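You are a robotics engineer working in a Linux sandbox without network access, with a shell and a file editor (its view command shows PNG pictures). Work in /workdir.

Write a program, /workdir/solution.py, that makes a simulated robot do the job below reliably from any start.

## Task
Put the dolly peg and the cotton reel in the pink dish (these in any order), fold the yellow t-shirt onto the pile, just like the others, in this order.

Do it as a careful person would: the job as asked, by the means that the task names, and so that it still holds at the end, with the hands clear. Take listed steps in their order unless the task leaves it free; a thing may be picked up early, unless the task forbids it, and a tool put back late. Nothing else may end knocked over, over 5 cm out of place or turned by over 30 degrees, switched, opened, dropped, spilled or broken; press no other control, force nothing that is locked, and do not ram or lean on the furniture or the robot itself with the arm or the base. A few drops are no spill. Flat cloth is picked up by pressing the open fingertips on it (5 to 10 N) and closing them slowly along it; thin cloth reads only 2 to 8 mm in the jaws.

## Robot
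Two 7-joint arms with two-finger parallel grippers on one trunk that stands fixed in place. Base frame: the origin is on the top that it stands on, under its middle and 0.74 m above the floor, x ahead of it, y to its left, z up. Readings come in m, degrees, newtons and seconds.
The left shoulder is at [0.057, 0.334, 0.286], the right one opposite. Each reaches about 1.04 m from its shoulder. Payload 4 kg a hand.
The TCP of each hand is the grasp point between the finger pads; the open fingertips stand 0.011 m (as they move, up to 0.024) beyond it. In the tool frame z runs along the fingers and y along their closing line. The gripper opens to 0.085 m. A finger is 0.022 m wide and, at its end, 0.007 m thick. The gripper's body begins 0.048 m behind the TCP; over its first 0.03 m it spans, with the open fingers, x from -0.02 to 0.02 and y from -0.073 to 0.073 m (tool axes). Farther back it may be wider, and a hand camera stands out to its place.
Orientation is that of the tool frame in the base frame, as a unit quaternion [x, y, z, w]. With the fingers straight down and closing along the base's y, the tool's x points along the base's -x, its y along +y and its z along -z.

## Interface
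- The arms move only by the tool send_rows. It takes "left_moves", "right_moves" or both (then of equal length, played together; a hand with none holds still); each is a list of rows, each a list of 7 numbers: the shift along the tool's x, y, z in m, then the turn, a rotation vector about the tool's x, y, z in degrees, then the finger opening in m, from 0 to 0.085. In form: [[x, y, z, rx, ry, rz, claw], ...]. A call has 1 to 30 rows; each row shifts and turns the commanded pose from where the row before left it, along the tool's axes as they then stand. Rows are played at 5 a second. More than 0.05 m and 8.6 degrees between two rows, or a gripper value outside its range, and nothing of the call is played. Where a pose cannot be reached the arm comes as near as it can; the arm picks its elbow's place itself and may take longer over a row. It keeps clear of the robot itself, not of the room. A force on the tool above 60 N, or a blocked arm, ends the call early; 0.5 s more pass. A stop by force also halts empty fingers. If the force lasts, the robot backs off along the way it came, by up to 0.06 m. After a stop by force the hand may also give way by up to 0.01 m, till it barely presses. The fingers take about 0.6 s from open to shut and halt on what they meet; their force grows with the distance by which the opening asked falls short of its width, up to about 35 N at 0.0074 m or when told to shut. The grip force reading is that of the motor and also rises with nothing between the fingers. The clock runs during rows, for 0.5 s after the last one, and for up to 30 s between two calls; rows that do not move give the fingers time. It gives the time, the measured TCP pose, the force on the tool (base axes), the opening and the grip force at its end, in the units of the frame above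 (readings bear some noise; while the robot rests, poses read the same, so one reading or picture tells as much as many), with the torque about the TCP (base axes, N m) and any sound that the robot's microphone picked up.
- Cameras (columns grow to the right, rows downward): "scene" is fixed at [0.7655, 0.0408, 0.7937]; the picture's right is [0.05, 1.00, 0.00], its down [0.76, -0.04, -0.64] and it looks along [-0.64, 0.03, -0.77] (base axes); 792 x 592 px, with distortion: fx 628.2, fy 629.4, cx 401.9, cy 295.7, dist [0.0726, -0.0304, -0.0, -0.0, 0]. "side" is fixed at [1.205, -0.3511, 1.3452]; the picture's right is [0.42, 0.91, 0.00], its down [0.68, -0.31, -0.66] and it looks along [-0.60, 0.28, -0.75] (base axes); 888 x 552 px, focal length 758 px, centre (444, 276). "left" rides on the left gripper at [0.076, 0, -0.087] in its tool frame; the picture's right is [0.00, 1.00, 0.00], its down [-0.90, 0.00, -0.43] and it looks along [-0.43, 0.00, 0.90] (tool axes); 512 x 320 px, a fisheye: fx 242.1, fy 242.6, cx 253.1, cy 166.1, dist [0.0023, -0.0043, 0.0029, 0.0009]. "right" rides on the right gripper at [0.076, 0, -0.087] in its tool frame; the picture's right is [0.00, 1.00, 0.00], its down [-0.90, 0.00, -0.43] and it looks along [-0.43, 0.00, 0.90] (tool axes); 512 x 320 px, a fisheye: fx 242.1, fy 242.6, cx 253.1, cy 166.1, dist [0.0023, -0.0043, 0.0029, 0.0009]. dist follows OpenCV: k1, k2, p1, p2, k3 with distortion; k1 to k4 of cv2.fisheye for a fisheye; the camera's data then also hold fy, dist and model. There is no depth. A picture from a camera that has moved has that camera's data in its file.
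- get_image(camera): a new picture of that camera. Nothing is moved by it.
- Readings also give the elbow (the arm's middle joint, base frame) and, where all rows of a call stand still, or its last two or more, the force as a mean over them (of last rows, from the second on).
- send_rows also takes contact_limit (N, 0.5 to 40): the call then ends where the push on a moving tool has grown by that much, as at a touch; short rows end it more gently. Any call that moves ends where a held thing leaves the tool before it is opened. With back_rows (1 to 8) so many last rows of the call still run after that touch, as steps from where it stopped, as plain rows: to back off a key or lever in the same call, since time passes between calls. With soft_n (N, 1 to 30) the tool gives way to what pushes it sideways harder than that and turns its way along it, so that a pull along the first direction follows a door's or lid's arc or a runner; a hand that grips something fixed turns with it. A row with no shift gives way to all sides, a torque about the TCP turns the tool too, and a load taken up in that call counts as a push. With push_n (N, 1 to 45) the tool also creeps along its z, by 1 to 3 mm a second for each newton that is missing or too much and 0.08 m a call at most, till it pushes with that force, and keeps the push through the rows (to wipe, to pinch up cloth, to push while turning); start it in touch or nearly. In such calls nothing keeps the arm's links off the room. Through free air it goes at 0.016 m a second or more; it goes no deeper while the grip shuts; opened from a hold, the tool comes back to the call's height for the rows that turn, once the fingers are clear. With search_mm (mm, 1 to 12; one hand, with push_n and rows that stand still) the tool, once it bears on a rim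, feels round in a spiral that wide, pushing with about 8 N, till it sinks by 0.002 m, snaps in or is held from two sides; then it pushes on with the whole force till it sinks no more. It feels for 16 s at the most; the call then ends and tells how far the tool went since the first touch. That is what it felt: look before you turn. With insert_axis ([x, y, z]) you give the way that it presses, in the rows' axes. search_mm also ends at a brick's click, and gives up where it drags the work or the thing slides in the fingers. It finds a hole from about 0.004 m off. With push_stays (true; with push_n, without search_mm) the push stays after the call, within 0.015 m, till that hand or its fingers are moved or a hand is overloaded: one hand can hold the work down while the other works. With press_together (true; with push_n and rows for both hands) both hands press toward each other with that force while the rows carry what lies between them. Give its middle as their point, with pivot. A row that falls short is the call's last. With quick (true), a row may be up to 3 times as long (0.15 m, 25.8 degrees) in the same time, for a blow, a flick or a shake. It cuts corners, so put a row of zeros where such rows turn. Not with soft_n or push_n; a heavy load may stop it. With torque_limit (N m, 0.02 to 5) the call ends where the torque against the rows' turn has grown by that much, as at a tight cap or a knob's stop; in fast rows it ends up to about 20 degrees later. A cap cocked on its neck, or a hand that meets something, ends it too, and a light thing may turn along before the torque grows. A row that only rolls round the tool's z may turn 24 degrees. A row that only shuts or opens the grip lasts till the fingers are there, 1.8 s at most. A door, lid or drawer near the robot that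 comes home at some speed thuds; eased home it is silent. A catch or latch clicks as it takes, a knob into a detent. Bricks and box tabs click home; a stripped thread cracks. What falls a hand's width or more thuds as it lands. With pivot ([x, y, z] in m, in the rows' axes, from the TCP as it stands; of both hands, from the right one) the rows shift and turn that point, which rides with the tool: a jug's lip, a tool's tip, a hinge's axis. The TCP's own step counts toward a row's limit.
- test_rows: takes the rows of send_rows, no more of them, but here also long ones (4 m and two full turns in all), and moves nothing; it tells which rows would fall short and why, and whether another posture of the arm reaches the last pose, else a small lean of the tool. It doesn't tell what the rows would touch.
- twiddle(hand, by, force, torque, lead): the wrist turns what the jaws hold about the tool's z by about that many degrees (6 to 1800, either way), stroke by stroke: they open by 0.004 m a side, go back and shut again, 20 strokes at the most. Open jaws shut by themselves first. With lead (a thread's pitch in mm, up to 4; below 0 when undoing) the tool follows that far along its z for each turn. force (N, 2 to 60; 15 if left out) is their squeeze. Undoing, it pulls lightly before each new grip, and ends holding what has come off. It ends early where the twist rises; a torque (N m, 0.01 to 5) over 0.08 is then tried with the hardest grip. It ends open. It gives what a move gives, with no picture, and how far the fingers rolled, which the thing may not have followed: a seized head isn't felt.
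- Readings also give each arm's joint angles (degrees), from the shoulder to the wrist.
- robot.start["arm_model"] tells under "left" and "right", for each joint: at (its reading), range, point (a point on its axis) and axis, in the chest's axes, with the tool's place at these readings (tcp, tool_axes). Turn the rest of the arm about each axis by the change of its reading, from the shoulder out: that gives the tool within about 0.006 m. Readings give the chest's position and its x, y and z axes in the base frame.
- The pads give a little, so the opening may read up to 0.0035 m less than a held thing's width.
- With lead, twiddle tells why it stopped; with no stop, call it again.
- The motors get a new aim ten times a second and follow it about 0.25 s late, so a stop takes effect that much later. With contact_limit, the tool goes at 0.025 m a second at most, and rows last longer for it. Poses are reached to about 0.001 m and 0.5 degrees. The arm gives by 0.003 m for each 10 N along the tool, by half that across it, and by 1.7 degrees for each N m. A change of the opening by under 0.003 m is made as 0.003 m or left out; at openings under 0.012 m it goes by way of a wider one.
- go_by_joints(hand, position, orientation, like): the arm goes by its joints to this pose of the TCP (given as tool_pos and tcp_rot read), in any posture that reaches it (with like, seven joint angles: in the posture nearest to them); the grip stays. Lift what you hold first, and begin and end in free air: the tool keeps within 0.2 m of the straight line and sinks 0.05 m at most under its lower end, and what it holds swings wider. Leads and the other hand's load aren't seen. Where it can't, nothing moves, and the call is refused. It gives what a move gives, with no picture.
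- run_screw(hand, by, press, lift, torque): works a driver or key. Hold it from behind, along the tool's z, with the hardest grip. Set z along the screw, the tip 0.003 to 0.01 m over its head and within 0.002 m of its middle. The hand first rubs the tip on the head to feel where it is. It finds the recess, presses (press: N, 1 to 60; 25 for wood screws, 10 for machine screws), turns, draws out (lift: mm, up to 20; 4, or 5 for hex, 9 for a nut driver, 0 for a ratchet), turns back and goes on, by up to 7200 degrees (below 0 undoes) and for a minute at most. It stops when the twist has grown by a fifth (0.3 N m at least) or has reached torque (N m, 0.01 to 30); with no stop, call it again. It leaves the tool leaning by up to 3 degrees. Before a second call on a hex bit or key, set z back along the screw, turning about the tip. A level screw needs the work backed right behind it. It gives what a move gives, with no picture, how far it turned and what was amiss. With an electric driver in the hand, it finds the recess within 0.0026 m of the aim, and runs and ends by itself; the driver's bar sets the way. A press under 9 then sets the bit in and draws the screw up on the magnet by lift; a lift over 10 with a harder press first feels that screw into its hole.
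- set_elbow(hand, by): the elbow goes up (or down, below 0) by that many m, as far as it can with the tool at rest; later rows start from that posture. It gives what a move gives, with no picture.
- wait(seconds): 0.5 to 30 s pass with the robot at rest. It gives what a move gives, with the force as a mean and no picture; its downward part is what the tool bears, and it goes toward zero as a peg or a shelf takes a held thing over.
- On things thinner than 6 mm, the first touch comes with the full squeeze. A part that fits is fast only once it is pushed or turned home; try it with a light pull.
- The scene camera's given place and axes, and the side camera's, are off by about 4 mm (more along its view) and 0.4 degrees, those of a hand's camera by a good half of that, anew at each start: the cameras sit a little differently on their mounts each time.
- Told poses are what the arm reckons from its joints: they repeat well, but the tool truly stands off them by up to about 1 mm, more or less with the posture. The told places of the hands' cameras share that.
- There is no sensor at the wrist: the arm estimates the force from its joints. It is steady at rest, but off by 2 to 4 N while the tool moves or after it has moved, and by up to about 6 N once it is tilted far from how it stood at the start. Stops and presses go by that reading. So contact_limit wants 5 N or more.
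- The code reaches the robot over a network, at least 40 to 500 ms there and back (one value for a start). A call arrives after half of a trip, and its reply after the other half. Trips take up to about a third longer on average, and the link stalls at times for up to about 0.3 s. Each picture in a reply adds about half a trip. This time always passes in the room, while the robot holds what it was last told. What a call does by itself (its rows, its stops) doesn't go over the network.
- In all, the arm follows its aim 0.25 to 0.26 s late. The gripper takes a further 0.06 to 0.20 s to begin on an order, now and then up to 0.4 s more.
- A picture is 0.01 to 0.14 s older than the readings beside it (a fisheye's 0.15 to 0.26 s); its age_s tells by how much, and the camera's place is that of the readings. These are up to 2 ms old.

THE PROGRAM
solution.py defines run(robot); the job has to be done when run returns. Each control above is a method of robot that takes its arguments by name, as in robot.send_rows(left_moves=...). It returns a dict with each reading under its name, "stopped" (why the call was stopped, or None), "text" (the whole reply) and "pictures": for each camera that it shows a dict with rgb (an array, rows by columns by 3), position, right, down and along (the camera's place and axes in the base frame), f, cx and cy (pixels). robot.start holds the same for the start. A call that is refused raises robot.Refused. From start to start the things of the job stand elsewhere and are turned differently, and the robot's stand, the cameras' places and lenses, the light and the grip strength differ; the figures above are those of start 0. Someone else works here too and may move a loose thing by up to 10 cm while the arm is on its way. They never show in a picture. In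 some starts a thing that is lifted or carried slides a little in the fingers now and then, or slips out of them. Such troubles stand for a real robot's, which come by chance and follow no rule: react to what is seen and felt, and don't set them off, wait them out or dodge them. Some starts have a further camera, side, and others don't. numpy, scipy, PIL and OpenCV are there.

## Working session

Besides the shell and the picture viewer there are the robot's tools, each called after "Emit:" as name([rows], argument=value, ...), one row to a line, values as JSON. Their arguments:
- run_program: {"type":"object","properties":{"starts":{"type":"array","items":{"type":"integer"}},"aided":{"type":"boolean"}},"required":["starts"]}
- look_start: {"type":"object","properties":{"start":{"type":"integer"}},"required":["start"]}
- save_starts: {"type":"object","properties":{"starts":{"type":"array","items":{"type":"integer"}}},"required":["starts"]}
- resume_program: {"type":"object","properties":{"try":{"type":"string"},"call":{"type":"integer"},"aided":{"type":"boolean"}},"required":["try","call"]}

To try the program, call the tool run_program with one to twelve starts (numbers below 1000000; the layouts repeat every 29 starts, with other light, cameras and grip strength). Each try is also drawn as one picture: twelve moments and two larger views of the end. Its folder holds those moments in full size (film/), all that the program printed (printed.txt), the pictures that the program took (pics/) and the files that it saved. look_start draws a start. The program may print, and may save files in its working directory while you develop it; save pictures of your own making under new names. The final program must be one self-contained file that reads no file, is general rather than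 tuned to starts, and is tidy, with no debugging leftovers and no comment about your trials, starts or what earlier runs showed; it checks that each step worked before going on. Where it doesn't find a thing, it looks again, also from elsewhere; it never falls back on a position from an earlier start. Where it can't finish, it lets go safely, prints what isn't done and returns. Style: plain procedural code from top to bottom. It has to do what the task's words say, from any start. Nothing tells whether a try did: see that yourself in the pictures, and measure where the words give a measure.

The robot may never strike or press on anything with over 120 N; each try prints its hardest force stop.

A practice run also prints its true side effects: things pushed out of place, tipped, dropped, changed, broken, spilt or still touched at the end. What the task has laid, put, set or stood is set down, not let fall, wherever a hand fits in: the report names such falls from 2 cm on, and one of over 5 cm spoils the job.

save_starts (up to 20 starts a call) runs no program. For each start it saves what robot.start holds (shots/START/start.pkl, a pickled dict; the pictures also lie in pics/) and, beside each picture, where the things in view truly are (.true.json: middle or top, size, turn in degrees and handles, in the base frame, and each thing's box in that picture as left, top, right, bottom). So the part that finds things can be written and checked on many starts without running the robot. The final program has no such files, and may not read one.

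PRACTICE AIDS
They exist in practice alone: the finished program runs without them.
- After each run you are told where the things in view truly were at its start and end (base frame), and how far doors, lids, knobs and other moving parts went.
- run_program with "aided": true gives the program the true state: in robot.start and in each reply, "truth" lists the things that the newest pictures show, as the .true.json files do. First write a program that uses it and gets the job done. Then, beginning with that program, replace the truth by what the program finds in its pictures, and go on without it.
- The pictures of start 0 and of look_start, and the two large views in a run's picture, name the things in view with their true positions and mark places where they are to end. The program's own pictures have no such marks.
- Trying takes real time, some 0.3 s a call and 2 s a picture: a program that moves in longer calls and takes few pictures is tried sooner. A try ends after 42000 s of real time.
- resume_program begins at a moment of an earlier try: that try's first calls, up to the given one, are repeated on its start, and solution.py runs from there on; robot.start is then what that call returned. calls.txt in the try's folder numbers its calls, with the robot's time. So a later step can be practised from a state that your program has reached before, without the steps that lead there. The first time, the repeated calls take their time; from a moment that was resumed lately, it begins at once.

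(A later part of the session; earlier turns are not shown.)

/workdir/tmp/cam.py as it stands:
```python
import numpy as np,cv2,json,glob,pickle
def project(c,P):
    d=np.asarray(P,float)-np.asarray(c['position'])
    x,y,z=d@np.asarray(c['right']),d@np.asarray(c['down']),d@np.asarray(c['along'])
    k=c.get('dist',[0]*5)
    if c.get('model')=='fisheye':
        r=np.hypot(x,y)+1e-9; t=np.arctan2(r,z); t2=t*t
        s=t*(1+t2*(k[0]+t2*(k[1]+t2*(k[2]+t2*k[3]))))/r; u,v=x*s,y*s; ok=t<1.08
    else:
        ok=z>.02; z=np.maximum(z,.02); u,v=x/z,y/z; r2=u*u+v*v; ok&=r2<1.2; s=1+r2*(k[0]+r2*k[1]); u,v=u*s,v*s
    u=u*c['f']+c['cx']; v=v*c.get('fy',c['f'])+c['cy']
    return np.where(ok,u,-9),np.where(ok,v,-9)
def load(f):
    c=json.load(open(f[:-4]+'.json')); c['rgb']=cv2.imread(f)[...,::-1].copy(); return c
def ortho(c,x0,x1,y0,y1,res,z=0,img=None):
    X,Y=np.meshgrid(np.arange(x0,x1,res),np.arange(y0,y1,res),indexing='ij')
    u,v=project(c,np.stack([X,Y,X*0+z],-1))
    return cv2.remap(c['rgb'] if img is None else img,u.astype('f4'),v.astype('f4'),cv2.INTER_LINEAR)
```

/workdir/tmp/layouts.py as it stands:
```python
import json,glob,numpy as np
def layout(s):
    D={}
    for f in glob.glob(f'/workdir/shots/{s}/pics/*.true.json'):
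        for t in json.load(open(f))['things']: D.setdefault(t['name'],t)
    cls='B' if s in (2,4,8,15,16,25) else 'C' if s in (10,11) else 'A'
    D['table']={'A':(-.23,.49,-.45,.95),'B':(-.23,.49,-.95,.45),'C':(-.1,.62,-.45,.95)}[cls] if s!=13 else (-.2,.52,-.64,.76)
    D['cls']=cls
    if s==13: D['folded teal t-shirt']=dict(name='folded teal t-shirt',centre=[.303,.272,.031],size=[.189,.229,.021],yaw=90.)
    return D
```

```bash
cd /workdir; cat sim/mock.py; cat sim/cloth.py
```

```text
import sys,os,pickle,copy,time,numpy as np,cv2
sys.path[:0]=['/workdir/sim','/workdir/tmp']
from scipy.spatial.transform import Rotation as Rot
from cloth import Cloth,draw,HALF
from cam import project
from layouts import layout
HANDS=('left','right')
class Refused(Exception): pass
def ext(w): return np.interp(w,[0,.02,.04,.06,.085],[.024,.0238,.0225,.019,.011])
def boxmesh(c,half,yaw):
    a=np.radians(yaw);R=np.array([[np.cos(a),-np.sin(a),0],[np.sin(a),np.cos(a),0],[0,0,1]]);return obox(np.array(c),R,half)
def obox(c,R,half):
    o=[]
    for k in range(3):
        for s in(-1,1):
            q=np.zeros((4,3));q[:,k]=s;q[:,(k+1)%3]=[1,1,-1,-1];q[:,(k+2)%3]=[1,-1,-1,1];q=c+(q*half)@R.T;o+=[q[[0,1,2]],q[[0,2,3]]]
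    return np.array(o)
class Mock:
    Refused=Refused
    def __init__(s,n=13,c=.017,mut=.6,muc=.6,seed=0,state=None,out='/workdir/tmp/mock',quiet=False):
        s.rng=np.random.RandomState(seed);s.out=out;s.quiet=quiet;s.st=st=pickle.load(open(f'/workdir/shots/{n%29}/start.pkl','rb'));s.L=L=layout(n%29)
        s.hold={};s.cl=Cloth(c,mut,muc);s.t=0;s.film=[];s.calls=0
        s.p={h:np.array(st[h+'_tool_pos'],float) for h in HANDS};s.R={h:Rot.from_quat(st[h+'_tcp_rot']) for h in HANDS};s.w={h:.085 for h in HANDS};s.g={h:None for h in HANDS};s.w0={h:.085 for h in HANDS}
        t=L['table'];s.tab=([(t[0]+t[1])/2,(t[2]+t[3])/2,-.02],[(t[1]-t[0])/2,(t[3]-t[2])/2,.02],0)
        P=L['folded teal t-shirt'];s.pile=([*P['centre'][:2],.021],[.0945,.1145,.021],P['yaw'])
        s.cl.boxes([s.tab,s.pile]+[([.06,y,0],[.045,.045,.3],0) for y in(.33,-.33)]+[([-.03,0,0],[.045,.045,.3],0)])
        if state is not None: s.cl.X[:,:3]=state
        else: s.heap(L['yellow t-shirt']['centre'][:2],seed)
        s.awake=-9
        s.start=dict(st);s.start.update(s.read());s.start['pictures']=st['pictures']
    def heap(s,at,seed):
        f='/workdir/sim/heap%d.npy'%seed
        if not os.path.exists(f):
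            c=Cloth(.017,.6,.6);c.boxes([([0,0,-.02],[2,2,.02],0)]);r=np.random.RandomState(seed);i=[r.randint(c.n)];p=c.X[i,:3].astype(float);p[0,2]=.55;c.advance(600,i,p);c.advance(300,i,p)
            for z in np.linspace(.5,.07,8): c.advance(70,i,np.array([[*(p[0,:2]+r.randn(2)*.035),z]]))
            c.advance(300);np.save(f,c.X[:,:3])
        X=np.load(f);X[:,:2]+=at-X[:,:2].mean(0);s.cl.X[:,:3]=X
    def flat(s,origin,yaw,up=1):
        a=np.radians(yaw);v=np.array([np.cos(a),np.sin(a)]);u=up*np.array([v[1],-v[0]]);s.cl.X[:,:2]=origin+s.cl.U[:,:1]*u+s.cl.U[:,1:]*v;s.cl.X[:,2]=.002;s.cl.V[:]=0
    def truth(s):
        X=s.cl.X[:,:3].astype(float);a=s.cl.at
        T=[dict(name='yellow t-shirt',centre=X.mean(0).round(3).tolist(),own_corners=X[[a(.15,.42),a(-.15,.42),a(-.255,.076),a(.255,.076)]].round(3).tolist(),neck=X[a(0,.018)].round(3).tolist(),lies_open=0,top_z=float(X[:,2].max()))]
        return T+[v for k,v in s.L.items() if isinstance(v,dict) and 'yellow' not in k]
    def read(s,stopped=None):
        r=dict(time=round(s.t,2),stopped=stopped,text='',pictures={},truth=s.truth())
        for h in HANDS:
            r.update({h+'_tool_pos':s.p[h].round(4).tolist(),h+'_tcp_rot':s.R[h].as_quat().round(4).tolist(),h+'_force':[0,0,0],h+'_opening':max(s.w[h],.004 if s.g[h] else 0),h+'_finger_force':20.,h+'_joint angles':[0]*7,h+'_elbow':[0,0,0]})
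        return r
    def tip(s,h): return s.p[h]+s.R[h].apply([0,0,ext(s.w[h])])
    def catch(s,h):
        X=s.cl.X[:,:3].astype(float);tip=s.tip(h);y=s.R[h].apply([0,1,0]);x=np.cross(y,[0,0,-1]);w=s.w[h]
        d=X-tip;a,b=d@x,d@y;k=np.where((abs(a)<.0135)&(abs(b)<w/2+.004)&(d[:,2]>-.012)&(d[:,2]<.05))[0]
        if len(k): s.g[h]=dict(ids=k,a=a[k],b=b[k],z=X[k,2]-X[k,2].min(),w=w,loc=s.R[h].inv().apply(d[k]),R=s.R[h],x=x,y=y)
    def held(s,h):
        g=s.g[h];half=g['w']/2+.004;f=np.clip(s.w[h]/g['w'],0,1);b=g['b'];lay=np.minimum(g['z'],.012)
        q=g['a'][:,None]*g['x']+(b*max(f,.12)+np.sign(b)*lay*.4*(1-f))[:,None]*g['y'];q[:,2]=(half-abs(b))*np.sqrt(1-f*f)+g['z']*f+lay*(1-f)*.5
        return s.tip(h)+s.R[h].apply(g['R'].inv().apply(q))
    def run(s,T,goal):
        n=max(1,int(round(T/.04)));P0=dict(s.p);R0=dict(s.R);W0=dict(s.w)
        for k in range(1,n+1):
            for h,(p,R,w) in goal.items():
                s.p[h]=P0[h]+(p-P0[h])*k/n;s.R[h]=R0[h]*Rot.from_rotvec((R0[h].inv()*R).as_rotvec()*k/n)
                if w<s.w[h]-1e-4 and not s.g[h] and s.w[h]>.015 and s.tip(h)[2]<.09: s.catch(h)
                if w>s.w[h] and s.w[h]>.008: s.g[h]=None
                s.w[h]+=np.clip(w-s.w[h],-.0055,.0055);s.rigid(h,w)
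            s.sim(10)
    def rigid(s,h,w):
        tip=s.p[h]+s.R[h].apply([0,0,.024]);x=s.R[h].apply([0,1,0]);yaw=np.degrees(np.arctan2(x[1],x[0]));k=s.hold.get(h)
        if k:
            t=s.L[k[0]]
            if w>k[3]: del s.hold[h];print('   put',k[0],np.round(t['centre'],3));t['centre'][2]=t['size'][2]/2+.002;return
            old=np.array(t['centre']),t['yaw'];t['centre']=(s.p[h]+s.R[h].apply(k[1])).tolist();t['yaw']=yaw+k[2];s.w[h]=k[3]
            if 'dish' in k[0]:
                for n in('dolly peg','cotton reel'):
                    o=s.L[n];d=np.array(o['centre'])-old[0]
                    if np.hypot(*d[:2])<.06: o['centre']=(t['centre']+Rot.from_euler('z',t['yaw']-old[1],degrees=True).apply(d)).tolist();o['yaw']+=t['yaw']-old[1]
        elif w<s.w[h] and tip[2]<.03:
            for n,wd in(('dolly peg',.015),('cotton reel',.031),('pink dish',.005)):
                t=s.L.get(n)
                if not t: continue
                d=Rot.from_euler('z',-t['yaw'],degrees=True).apply(tip-t['centre'])
                if s.w[h]<wd+.006 and (np.hypot(*d[:2])<.012 if wd>.01 else abs(max(abs(d[0])-.047,abs(d[1])-.072))<.008): s.hold[h]=(n,s.R[h].inv().apply(t['centre']-s.p[h]),t['yaw']-yaw,wd);break
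    def sim(s,n):
        H=[h for h in HANDS if s.g[h]];s.t+=n*.004
        if H: s.cl.advance(n,np.concatenate([s.g[h]['ids'] for h in H]),np.concatenate([s.held(h) for h in H]));s.awake=s.t
        elif s.t-getattr(s,'awake',0)<1.5: s.cl.advance(n)
    def floor(s,h):
        t=s.tip(h);c,half,yaw=s.pile;a=np.radians(yaw);d=t[:2]-c[:2]
        return .042 if abs(d@[np.cos(a),np.sin(a)])<half[0] and abs(d@[-np.sin(a),np.cos(a)])<half[1] else 0
    def send_rows(s,left_moves=None,right_moves=None,push_n=None,quick=False,**kw):
        M={h:np.array(m,float) for h,m in zip(HANDS,(left_moves,right_moves)) if m is not None};n={len(m) for m in M.values()};s.calls+=1
        if len(n)!=1 or not 1<=max(n)<=30: raise Refused('row count')
        for m in M.values():
            k=3 if quick else 1
            if np.linalg.norm(m[:,:3],axis=1).max()>.0499*k or np.linalg.norm(m[:,3:6],axis=1).max()>8.6*k or m[:,6].min()<0 or m[:,6].max()>.085: raise Refused('row too long')
        if push_n:
            s.run(.3,{h:(s.p[h]+[0,0,s.floor(h)+.003-s.tip(h)[2]],s.R[h],s.w[h]) for h in M})
        for k in range(max(n)):
            goal={h:(s.p[h]+s.R[h].apply(m[k,:3]),s.R[h]*Rot.from_rotvec(np.radians(m[k,3:6])),m[k,6]) for h,m in M.items()}
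            s.run(.2,goal);s.check()
        s.run(.64,{h:(s.p[h],s.R[h],M[h][-1,6]) for h in M});s.t-s.awake<2 and s.frame()
        return s.read()
    def check(s):
        for h in HANDS:
            if s.tip(h)[2]<s.floor(h)-.006: print('  !! tip below surface',h,s.tip(h).round(3))
        if all(s.g.values()):
            a,b=(s.g[h]['ids'] for h in HANDS);d=np.linalg.norm(s.cl.U[a][:,None]-s.cl.U[b],axis=2).min();e=np.linalg.norm(s.tip('left')-s.tip('right'))
            if e>d+.035: print('  !! overstretch %.3f of %.3f'%(e,d))
    def go_by_joints(s,hand,position,orientation,like=None):
        s.p[hand]=np.array(position);s.R[hand]=Rot.from_quat(orientation);return s.read()
    def wait(s,seconds): s.run(seconds,{});return s.read()
    def mesh(s,skip=None):
        X=s.cl.X[:,:3].astype(float);T=[X[s.cl.T]];N=np.cross(T[0][:,1]-T[0][:,0],T[0][:,2]-T[0][:,0]);C=[np.tile([215,170,20.],(len(N),1))]
        def add(t,col): T.append(t);C.append(np.tile(np.array(col,float),(len(t),1)))
        for h in HANDS:
            R=s.R[h].as_matrix()
            for sg in(-1,1): add(obox(s.p[h]+R@[0,sg*(s.w[h]/2+.004),ext(s.w[h])-.035],R,[.011,.0035,.035]),(40,40,40))
            if h!=skip: add(obox(s.p[h]+R@[0,0,-.1],R,[.03,.045,.05]),(50,50,50))
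        for n,col in (('dolly peg',(200,170,115)),('cotton reel',(200,170,115)),('pink dish',(215,125,160))):
            t=s.L.get(n)
            if not t: continue
            c,z=np.array(t['centre']),np.array(t['size'])/2
            if 'dish' in n:
                a=np.radians(t['yaw']);u=np.array([np.cos(a),np.sin(a),0]);v=np.array([-u[1],u[0],0])
                for k in(-1,1): add(boxmesh(c+k*u*.047,[.003,.075,.0175],t['yaw']),col);add(boxmesh(c+k*v*.072,[.05,.003,.0175],t['yaw']),col)
                for i in(-2,-1,0,1,2):
                    for j in(-1,0,1): add(boxmesh(c*[1,1,0]+u*j*.03+v*i*.028-[0,0,.004],[.016,.015,.002],t['yaw']),col)
            elif 'peg' in n:
                a=np.radians(t['yaw'])
                for k in(-1,0,1): add(boxmesh(c+k*.032*np.array([np.cos(a),np.sin(a),0]),[.016,.008,.008],t['yaw']),col)
            else:
                for yaw in(0,30,60):
                    add(boxmesh(c,[.0105,.0105,.015],yaw),(40,90,170))
                    for k in(-1,1): add(boxmesh(c+[0,0,k*.018],[.012,.012,.003],yaw),col)
        return np.concatenate(T),np.concatenate(C)
    def render(s,c,W,H,skip=None):
        im=np.zeros((H,W,3),'u1');im[:]=(165,120,80);pos=np.array(c['position'])
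        def poly(P,col):
            P=np.concatenate([np.linspace(a,b,30) for a,b in zip(P,np.roll(P,-1,0))]);d=P-pos;x,y,z=d@c['right'],d@c['down'],d@c['along']
            if c.get('model')=='fisheye': r=np.hypot(x,y)+1e-9;k=np.arctan2(r,z)/r
            else: k=1/np.maximum(z,.05)
            cv2.fillPoly(im,[(np.c_[x*k*c['f']+c['cx'],y*k*c.get('fy',c['f'])+c['cy']]*8).astype('i4')],col,8,3)
        t=s.L['table'];poly(np.array([[t[0],t[2],0],[t[1],t[2],0],[t[1],t[3],0],[t[0],t[3],0.]]),(205,205,205))
        q=boxmesh(*s.pile)[-2:];poly(np.r_[q[0],q[1][2:]],(50,160,145))
        T,C=s.mesh(skip);N=np.cross(T[:,1]-T[:,0],T[:,2]-T[:,0]);N/=np.linalg.norm(N,axis=1)[:,None]+1e-12;sh=.45+.55*abs(N@[.3,.3,.9])
        U=s.cl.U[s.cl.T];m=U.mean(1);n=len(m);sg=np.sign((U[:,1,0]-U[:,0,0])*(U[:,2,1]-U[:,0,1])-(U[:,1,1]-U[:,0,1])*(U[:,2,0]-U[:,0,0]));C[:n][(abs(m[:,0])<.04)&(abs(m[:,1]-.19)<.025)&(sg*((T[:n].mean(1)-pos)*N[:n]).sum(1)<0)]=(50,100,180)
        u,v=project(c,T);ok=(u!=-9).all(1);uv=(np.stack([u,v],-1)*8).astype('i4');D=(T.mean(1)-pos);D=np.linalg.norm(D,axis=1)
        for k in np.argsort(-D):
            if ok[k]: cv2.fillConvexPoly(im,uv[k],tuple(map(float,C[k]*sh[k])),8,3)
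        return im
    def get_image(s,camera):
        c={k:v for k,v in s.st['pictures'][camera if camera in s.st['pictures'] else 'scene'].items() if k!='rgb'};H,W=s.st['pictures'][camera if camera in s.st['pictures'] else 'scene']['rgb'].shape[:2]
        if camera in HANDS:
            R=s.R[camera];c.update(position=s.p[camera]+R.apply([.076,0,-.087]),right=R.apply([0,1,0]),down=R.apply([-.903,0,-.43]),along=R.apply([-.43,0,.903]))
        s.run(.3,{});c['rgb']=s.render(c,W,H,camera);s.pics=getattr(s,'pics',0)+1;cv2.imwrite('pic%03d_%s.png'%(s.pics,camera),c['rgb'][...,::-1]);return dict(pictures={camera:c},stopped=None,text='',truth=s.truth(),time=s.t)
    def view(s,centre=None,el=50,f=520):
        X=s.cl.X[:,:3].mean(0) if centre is None else np.array(centre);e=np.radians(el);al=np.array([-np.cos(e),0,-np.sin(e)])
        c=dict(position=X-al*.9,right=np.array([0,1,0.]),down=np.cross(al,[0,1,0.]),along=al,f=f,cx=200,cy=160);im=s.render(c,400,320)[...,::-1].copy()
        cv2.putText(im,'%d t=%.1f'%(s.calls,s.t),(250,14),0,.5,(255,0,0),1);return im
    def frame(s): s.film.append(s.view())
import numpy as np,cv2
from scipy.spatial import Delaunay,cKDTree
from jit import Jit
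HALF=np.array([(0,.018),(.03,.013),(.05,0),(.146,.022),(.255,.076),(.215,.166),(.15,.14),(.15,.42)])
def _narrow():
    nc=0
    for k in range(nvt):
        i0=IVT[2*k];j=3*IVT[2*k+1];i1=IT[j];i2=IT[j+1];i3=IT[j+2]
        a=X[i1];e=X[i2]-a;f=X[i3]-a;p=X[i0]-a
        ee=dot(e,e);ef=dot(e,f);ff=dot(f,f);pe=dot(p,e);pf=dot(p,f);d=1./(ee*ff-ef*ef+1e-14)
        s=(ff*pe-ef*pf)*d;t=(ee*pf-ef*pe)*d
        if s<-.05 or t<-.05 or s+t>1.05: continue
        r=p-e*s-f*t;l=sqrt(dot(r,r)+1e-14)
        if l<reach and nc<nmax:
            j=4*nc;IC[j]=i0;IC[j+1]=i1;IC[j+2]=i2;IC[j+3]=i3;CW[nc]=ex+ey*(s+t-1.)-ez*s-ew*t;CN[nc]=r/l;nc+=1
    for k in range(nee):
        j=2*IEE[2*k];i0=IE[j];i1=IE[j+1];j=2*IEE[2*k+1];i2=IE[j];i3=IE[j+1]
        e=X[i1]-X[i0];f=X[i3]-X[i2];p=X[i0]-X[i2]
        ee=dot(e,e);ef=dot(e,f);ff=dot(f,f);pe=dot(p,e);pf=dot(p,f)
        s=min(max((ef*pf-pe*ff)/(ee*ff-ef*ef+1e-13),0.),1.);t=(ef*s+pf)/ff
        if t<0. or t>1. or s<.001 or s>.999: continue
        r=p+e*s-f*t;l=sqrt(dot(r,r)+1e-14)
        if l<reach and nc<nmax:
            j=4*nc;IC[j]=i0;IC[j+1]=i1;IC[j+2]=i2;IC[j+3]=i3;CW[nc]=ex*(1.-s)+ey*s-ez*(1.-t)-ew*t;CN[nc]=r/l;nc+=1
def _step():
    for ks in range(nsub):
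        for i in range(nv):
            P[i]=X[i];X[i]+=(V[i]*damp+g*W[i])*dt
        for k in range(ng):
            i=IG[k];X[i]=P[i]+GD[k]
        for k in range(nb):
            j=4*k;i0=IB[j];i1=IB[j+1];i2=IB[j+2];i3=IB[j+3];w=BK[k];a=lane(w,0);b=lane(w,1);c=lane(w,2);d=lane(w,3)
            r=X[i0]*a+X[i1]*b+X[i2]*c+X[i3]*d
            r=(r+(r-P[i0]*a-P[i1]*b-P[i2]*c-P[i3]*d)*bdamp)*BS[k]
            X[i0]-=r*a*W[i0];X[i1]-=r*b*W[i1];X[i2]-=r*c*W[i2];X[i3]-=r*d*W[i3]
        for k in range(ne):
            i0=IE[2*k];i1=IE[2*k+1];r=X[i1]-X[i0];l=sqrt(dot(r,r)+1e-14);a=W[i0];b=W[i1]
            r=r*((l-EL[k])/(l*(a+b+soft)));X[i0]+=r*a;X[i1]-=r*b
        for k in range(nc):
            j=4*k;i0=IC[j];i1=IC[j+1];i2=IC[j+2];i3=IC[j+3];w=CW[k];a=lane(w,0);b=lane(w,1);c=lane(w,2);d=lane(w,3);m=CN[k]
            r=X[i0]*a+X[i1]*b+X[i2]*c+X[i3]*d;e=thick-dot(r,m)
            if e>0.:
                e=min(e,.0004);r=r-P[i0]*a-P[i1]*b-P[i2]*c-P[i3]*d;r=r-m*dot(r,m)
                r=(m*e-r*min(1.,muc*min(e,.00005)/sqrt(dot(r,r)+1e-16)))/(a*a*W[i0]+b*b*W[i1]+c*c*W[i2]+d*d*W[i3]+.05)
                X[i0]+=r*a*W[i0];X[i1]+=r*b*W[i1];X[i2]+=r*c*W[i2];X[i3]+=r*d*W[i3]
        for i in range(nv):
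            x=X[i]
            if lane(x,2)<.06 and W[i]>0.:
                for k in range(nbox):
                    j=4*k;u=BOX[j+1];v=BOX[j+2];r=x-BOX[j];r=ex*dot(r,u)+ey*dot(r,v)+ez*dot(r,ez);h=BOX[j+3]
                    r=r-min(max(r,-h),h);l=sqrt(dot(r,r)+1e-16);e=.012-l
                    if e>0.:
                        m=(u*lane(r,0)+v*lane(r,1)+ez*lane(r,2))/l;r=x-P[i];r=r-m*dot(r,m)
                        x=x+m*e-r*min(1.,mut*e/sqrt(dot(r,r)+1e-16))
                X[i]=x
            V[i]=(x-P[i])/dt
def v4(a): a=np.asarray(a,'f4');o=np.zeros((len(a),4),'f4');o[:,:a.shape[1]]=a;return o
def b4(a): return np.repeat(np.asarray(a,'f4')[:,None],4,1)
class Cloth:
    def __init__(s,c=.017,mut=.5,muc=.6,h=.015):
        poly=np.r_[HALF,HALF[:0:-1]*[-1,1]];B=[]
        for a,b in zip(poly,np.roll(poly,-1,0)):
            n=max(1,round(np.linalg.norm(b-a)/h));B+=[a+(b-a)*k/n for k in range(n)]
        pf=poly.astype('f4');ins=lambda p:cv2.pointPolygonTest(pf*1000,(float(p[0]*1000),float(p[1]*1000)),True)/1000
        G=[(x+h/2*(j%2),y) for j,y in enumerate(np.arange(.42,0,-h*.866)) for x in np.arange(-.3,.3,h)]
        U=np.array(B+[p for p in G if ins(p)>.55*h]);T=Delaunay(U).simplices
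        ar=lambda T:((U[T[:,1]]-U[T[:,0]])[:,0]*(U[T[:,2]]-U[T[:,0]])[:,1]-(U[T[:,1]]-U[T[:,0]])[:,1]*(U[T[:,2]]-U[T[:,0]])[:,0])/2
        T=T[np.array([ins(U[t].mean(0))>1e-3 for t in T])&(abs(ar(T))>1e-6)];T=np.where((ar(T)<0)[:,None],T[:,::-1],T)
        D={}
        for t in T:
            for k in range(3): D.setdefault(tuple(sorted((t[k],t[(k+1)%3]))),[]).append(t[(k+2)%3])
        keys=list(D);np.random.RandomState(0).shuffle(keys)
        E=np.array(keys,'i8');IB=np.array([[*e,*D[e]] for e in keys if len(D[e])==2],'i8');K=[];Sg=[];s.dt=dt=.001
        cot=lambda a,b:a@b/abs(a[0]*b[1]-a[1]*b[0]);A0=abs(ar(T)).sum()/len(U)
        for q in IB:
            x=U[q];e0,e1,e2,e3,e4=x[1]-x[0],x[2]-x[0],x[3]-x[0],x[2]-x[1],x[3]-x[1]
            c1,c2,c3,c4=cot(e0,e1),cot(e0,e2),cot(-e0,e3),cot(-e0,e4);k=np.array([c3+c4,c1+c2,-c1-c3,-c2-c4])
            A=(abs(e0[0]*e1[1]-e0[1]*e1[0])+abs(e0[0]*e2[1]-e0[1]*e2[0]))/2;st=c**3*9.81/A/A0*dt*dt
            K.append(k);Sg.append(st/(1+st*k@k*9))
        s.U,s.T,s.E=U,np.ascontiguousarray(T,'i8'),E;n=len(U)
        s.X=v4(np.c_[U,np.full(n,.002)]);s.V=s.X*0;s.W=b4(np.ones(n));s.n=n
        far=lambda A,B:np.linalg.norm(A[:,None]-B[None],axis=2)
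        s.okvt=far(U,U[T].mean(1))>.024;M=U[E].mean(1);s.okee=far(M,M)>.025
        nm=40000;com=dict(X=s.X,V=s.V,W=s.W,P=s.X*0,IT=s.T,IE=E,IC=np.zeros(4*nm,'i8'),CW=np.zeros((nm,4),'f4'),CN=np.zeros((nm,4),'f4'),nmax=nm,ex=[1,0,0,0],ey=[0,1,0,0],ez=[0,0,1,0],ew=[0,0,0,1],
          nv=n,ne=len(E),nb=len(IB),IB=IB,BK=v4(K),BS=b4(Sg),EL=b4(np.linalg.norm(U[E[:,0]]-U[E[:,1]],axis=1)),dt=dt,g=[0,0,-9.81*dt,0],damp=.996,bdamp=8.,soft=.1,thick=.0036,reach=.0065,mut=mut,muc=muc,nsub=4,ng=0)
        s.nar,s.stp=Jit(_narrow),Jit(_step);s.nar.set(**com);s.stp.set(**com);s.ref=None
    def boxes(s,L):
        o=[]
        for c,half,yaw in L: a=np.radians(yaw);o+=[c,[np.cos(a),np.sin(a),0],[-np.sin(a),np.cos(a),0],np.maximum(np.array(half)-.01,0)]
        s.stp.set(BOX=v4(o),nbox=len(L))
    def advance(s,n,ids=(),target=None):
        ids=np.array(ids,'i8');s.W[:]=1;s.W[ids]=0
        s.stp.set(ng=len(ids),IG=ids,GD=v4((target-s.X[ids,:3])/(4*n)) if len(ids) else v4(np.zeros((1,3))))
        for k in range(n):
            X=s.X[:,:3]
            d=None if s.ref is None else X-s.ref
            if d is None or abs(d-(d.max(0)+d.min(0))/2).max()>.003:
                s.ref=X.copy();m=cKDTree(X).sparse_distance_matrix(cKDTree(X[s.T].mean(1)),.0155,output_type='ndarray')
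                vt=np.c_[m['i'],m['j']];vt=np.ascontiguousarray(vt[s.okvt[vt[:,0],vt[:,1]]],'i8')
                ee=cKDTree(X[s.E].mean(1)).query_pairs(.015,output_type='ndarray');ee=np.ascontiguousarray(ee[s.okee[ee[:,0],ee[:,1]]],'i8')
                s.nar.set(IVT=vt,nvt=len(vt),IEE=ee,nee=len(ee))
            s.nar();s.stp(nc=s.nar.get('nc'))
    def at(s,u,v): return int(np.argmin(np.linalg.norm(s.U-[u,v],axis=1)))
def draw(c,size=400,centre=None,view=(0,0,1),scale=650):
    X=c.X[:,:3].astype(float);z=np.array(view,float);z/=np.linalg.norm(z);r=np.array([0,1,0.]) if abs(z[1])<.9 else np.array([1,0,0.]);r-=z*(r@z);r/=np.linalg.norm(r);d=np.cross(r,z)
    X0=X-(X.mean(0) if centre is None else centre);uv=np.c_[X0@r,X0@d]*scale+size/2;im=np.full((size,size,3),210,'u1')
    N=np.cross(X[c.T[:,1]]-X[c.T[:,0]],X[c.T[:,2]]-X[c.T[:,0]]);N/=np.linalg.norm(N,axis=1)[:,None];f=N@z;L=abs(N@(z+.5*r-.3*d))/1.15
    for t in np.argsort((X@z)[c.T].mean(1)): cv2.fillConvexPoly(im,(uv[c.T[t]]*16).astype('i4'),tuple(map(float,np.array((20,190,230) if f[t]>0 else (20,140,230))*(.35+.65*L[t]))),8,4)
    return im
```

```bash
cd /workdir/tmp; python - <<'E'
import cv2,numpy as np
R='/workdir/runs/'
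fs=['012_start0/v08_look_top.png','012_start0/v09_strip_top.png','012_start0/v10_packet_top.png','012_start7/v08_look_top.png','012_start7/v09_strip_top.png','012_start2/v15_strip_top.png']
ims=[cv2.imread(R+f) for f in fs]
ims=[cv2.resize(i,(440,440)) for i in ims]
top=np.vstack([np.hstack(ims[:3]),np.hstack(ims[3:])])
c=[cv2.imread(R+f) for f in ['012_start0/v09_strip_cam.png','012_start0/v10_packet_cam.png']]
c=[cv2.resize(i,(660,493)) for i in c]
cv2.imwrite('a.png',np.vstack([top,np.hstack(c)]))
E
grep -n -E "^SHOW|^STEP|^pair|^transfer|^grips" ../runs/012_start0/log.txt | cut -c1-330
```

```text
145:SHOW look 0.53 0.28 0 0.000 0.000 {'centre': [0.195, 0.216, 0.03], 'own_corners': [[0.231, 0.226, 0.002], [0.255, 0.173, 0.002], [0.25, 0.214, 0.023], [0.167, 0.197, 0.001]], 'neck': [0.203, 0.144, 0.003], 'lies_open': 0.21, 'top_z': 0.078}
161:SHOW trail {'centre': [0.278, 0.119, 0.021], 'own_corners': [[0.271, 0.024, 0.002], [0.357, 0.133, 0.001], [0.317, 0.267, 0.041], [0.174, -0.06, 0.007]], 'neck': [0.37, 0.084, 0.002], 'lies_open': 0.33, 'top_z': 0.068}
191:SHOW look 0.58 0.66 0 0.149 0.020 {'centre': [0.245, 0.077, 0.009], 'own_corners': [[0.455, 0.016, 0.002], [0.352, 0.256, 0.004], [0.172, 0.194, 0.025], [0.154, -0.15, 0.006]], 'neck': [0.289, 0.041, 0.006], 'lies_open': 0.59, 'top_z': 0.043}
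205:SHOW trail {'centre': [0.355, 0.043, 0.02], 'own_corners': [[0.321, -0.041, 0.017], [0.409, -0.166, 0.008], [0.372, -0.069, 0.002], [0.314, 0.259, 0.043]], 'neck': [0.389, 0.083, 0.002], 'lies_open': 0.33, 'top_z': 0.067}
235:SHOW look 0.67 0.66 1 0.243 -0.053 {'centre': [0.279, 0.022, 0.007], 'own_corners': [[0.323, -0.056, 0.002], [0.163, -0.193, 0.015], [0.486, -0.084, 0.009], [0.159, 0.231, 0.015]], 'neck': [0.394, 0.156, 0.002], 'lies_open': 0.67, 'top_z': 0.037}
236:pair 0.16 left [ 0.466 -0.088  0.008  0.681  0.     0.   ] -> [0.287 0.137 0.018 1.571] right [ 0.173 -0.187  0.008  0.681 -0.271 -0.22 ] -> [ 0.208 -0.159  0.018  1.571]
237:grips [0.196 0.093 0.117 0.389] goal (array([0.265, 0.23 ]), -1.5707963267948966)
248:SHOW hang {'centre': [0.594, 0.02, 0.088], 'own_corners': [[0.569, -0.207, -0.015], [0.597, -0.174, 0.217], [0.591, 0.158, 0.301], [0.593, 0.088, -0.169]], 'neck': [0.603, 0.201, 0.067], 'lies_open': 0.14, 'top_z': 0.313}
253:SHOW laid {'centre': [0.257, 0.013, 0.006], 'own_corners': [[0.358, -0.234, 0.002], [0.154, -0.174, 0.022], [0.072, 0.157, 0.03], [0.513, 0.08, -0.005]], 'neck': [0.28, 0.2, 0.002], 'lies_open': 0.87, 'top_z': 0.042}
272:SHOW look 0.65 0.89 0 0.104 0.054 {'centre': [0.285, 0.013, 0.006], 'own_corners': [[0.36, -0.233, 0.002], [0.216, -0.175, 0.008], [0.302, 0.148, 0.01], [0.513, 0.08, -0.006]], 'neck': [0.286, 0.204, 0.002], 'lies_open': 0.72, 'top_z': 0.041}
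273:pair 0.06 left [ 0.467  0.093  0.008 -1.609 -0.    -0.   ] -> [ 0.317  0.101  0.018 -1.609] right [ 0.348 -0.216  0.008  1.533  0.     0.   ] -> [ 0.408 -0.216  0.018  1.533]
289:STEP fold_sides True
299:SHOW strip 0.207 0.415 0.97 {'centre': [0.306, 0.006, 0.008], 'own_corners': [[0.426, -0.231, 0.003], [0.276, -0.187, 0.008], [0.326, 0.138, 0.008], [0.35, 0.062, 0.018]], 'neck': [0.311, 0.197, 0.002], 'lies_open': 0.59, 'top_z': 0.045}
300:pair 0.22 left [ 0.253 -0.196  0.012 -3.108  0.07   0.002] -> [ 0.232  0.134  0.028 -3.108] right [ 0.397 -0.209  0.012  0.034  0.     0.   ] -> [0.376 0.139 0.028 0.034]
310:STEP fold_in_half True
326:SHOW packet 0.205 0.225 0.99 {'centre': [0.304, 0.07, 0.013], 'own_corners': [[0.381, 0.122, 0.03], [0.272, 0.108, 0.02], [0.326, 0.139, 0.007], [0.356, 0.074, 0.021]], 'neck': [0.311, 0.198, 0.002], 'lies_open': 0.34, 'top_z': 0.047}
327:transfer 0.12
335:STEP put_on_pile False
341:SHOW failed {'centre': [0.304, 0.07, 0.013], 'own_corners': [[0.381, 0.122, 0.03], [0.272, 0.108, 0.02], [0.326, 0.139, 0.007], [0.356, 0.074, 0.021]], 'neck': [0.311, 0.198, 0.002], 'lies_open': 0.34, 'top_z': 0.047}
```

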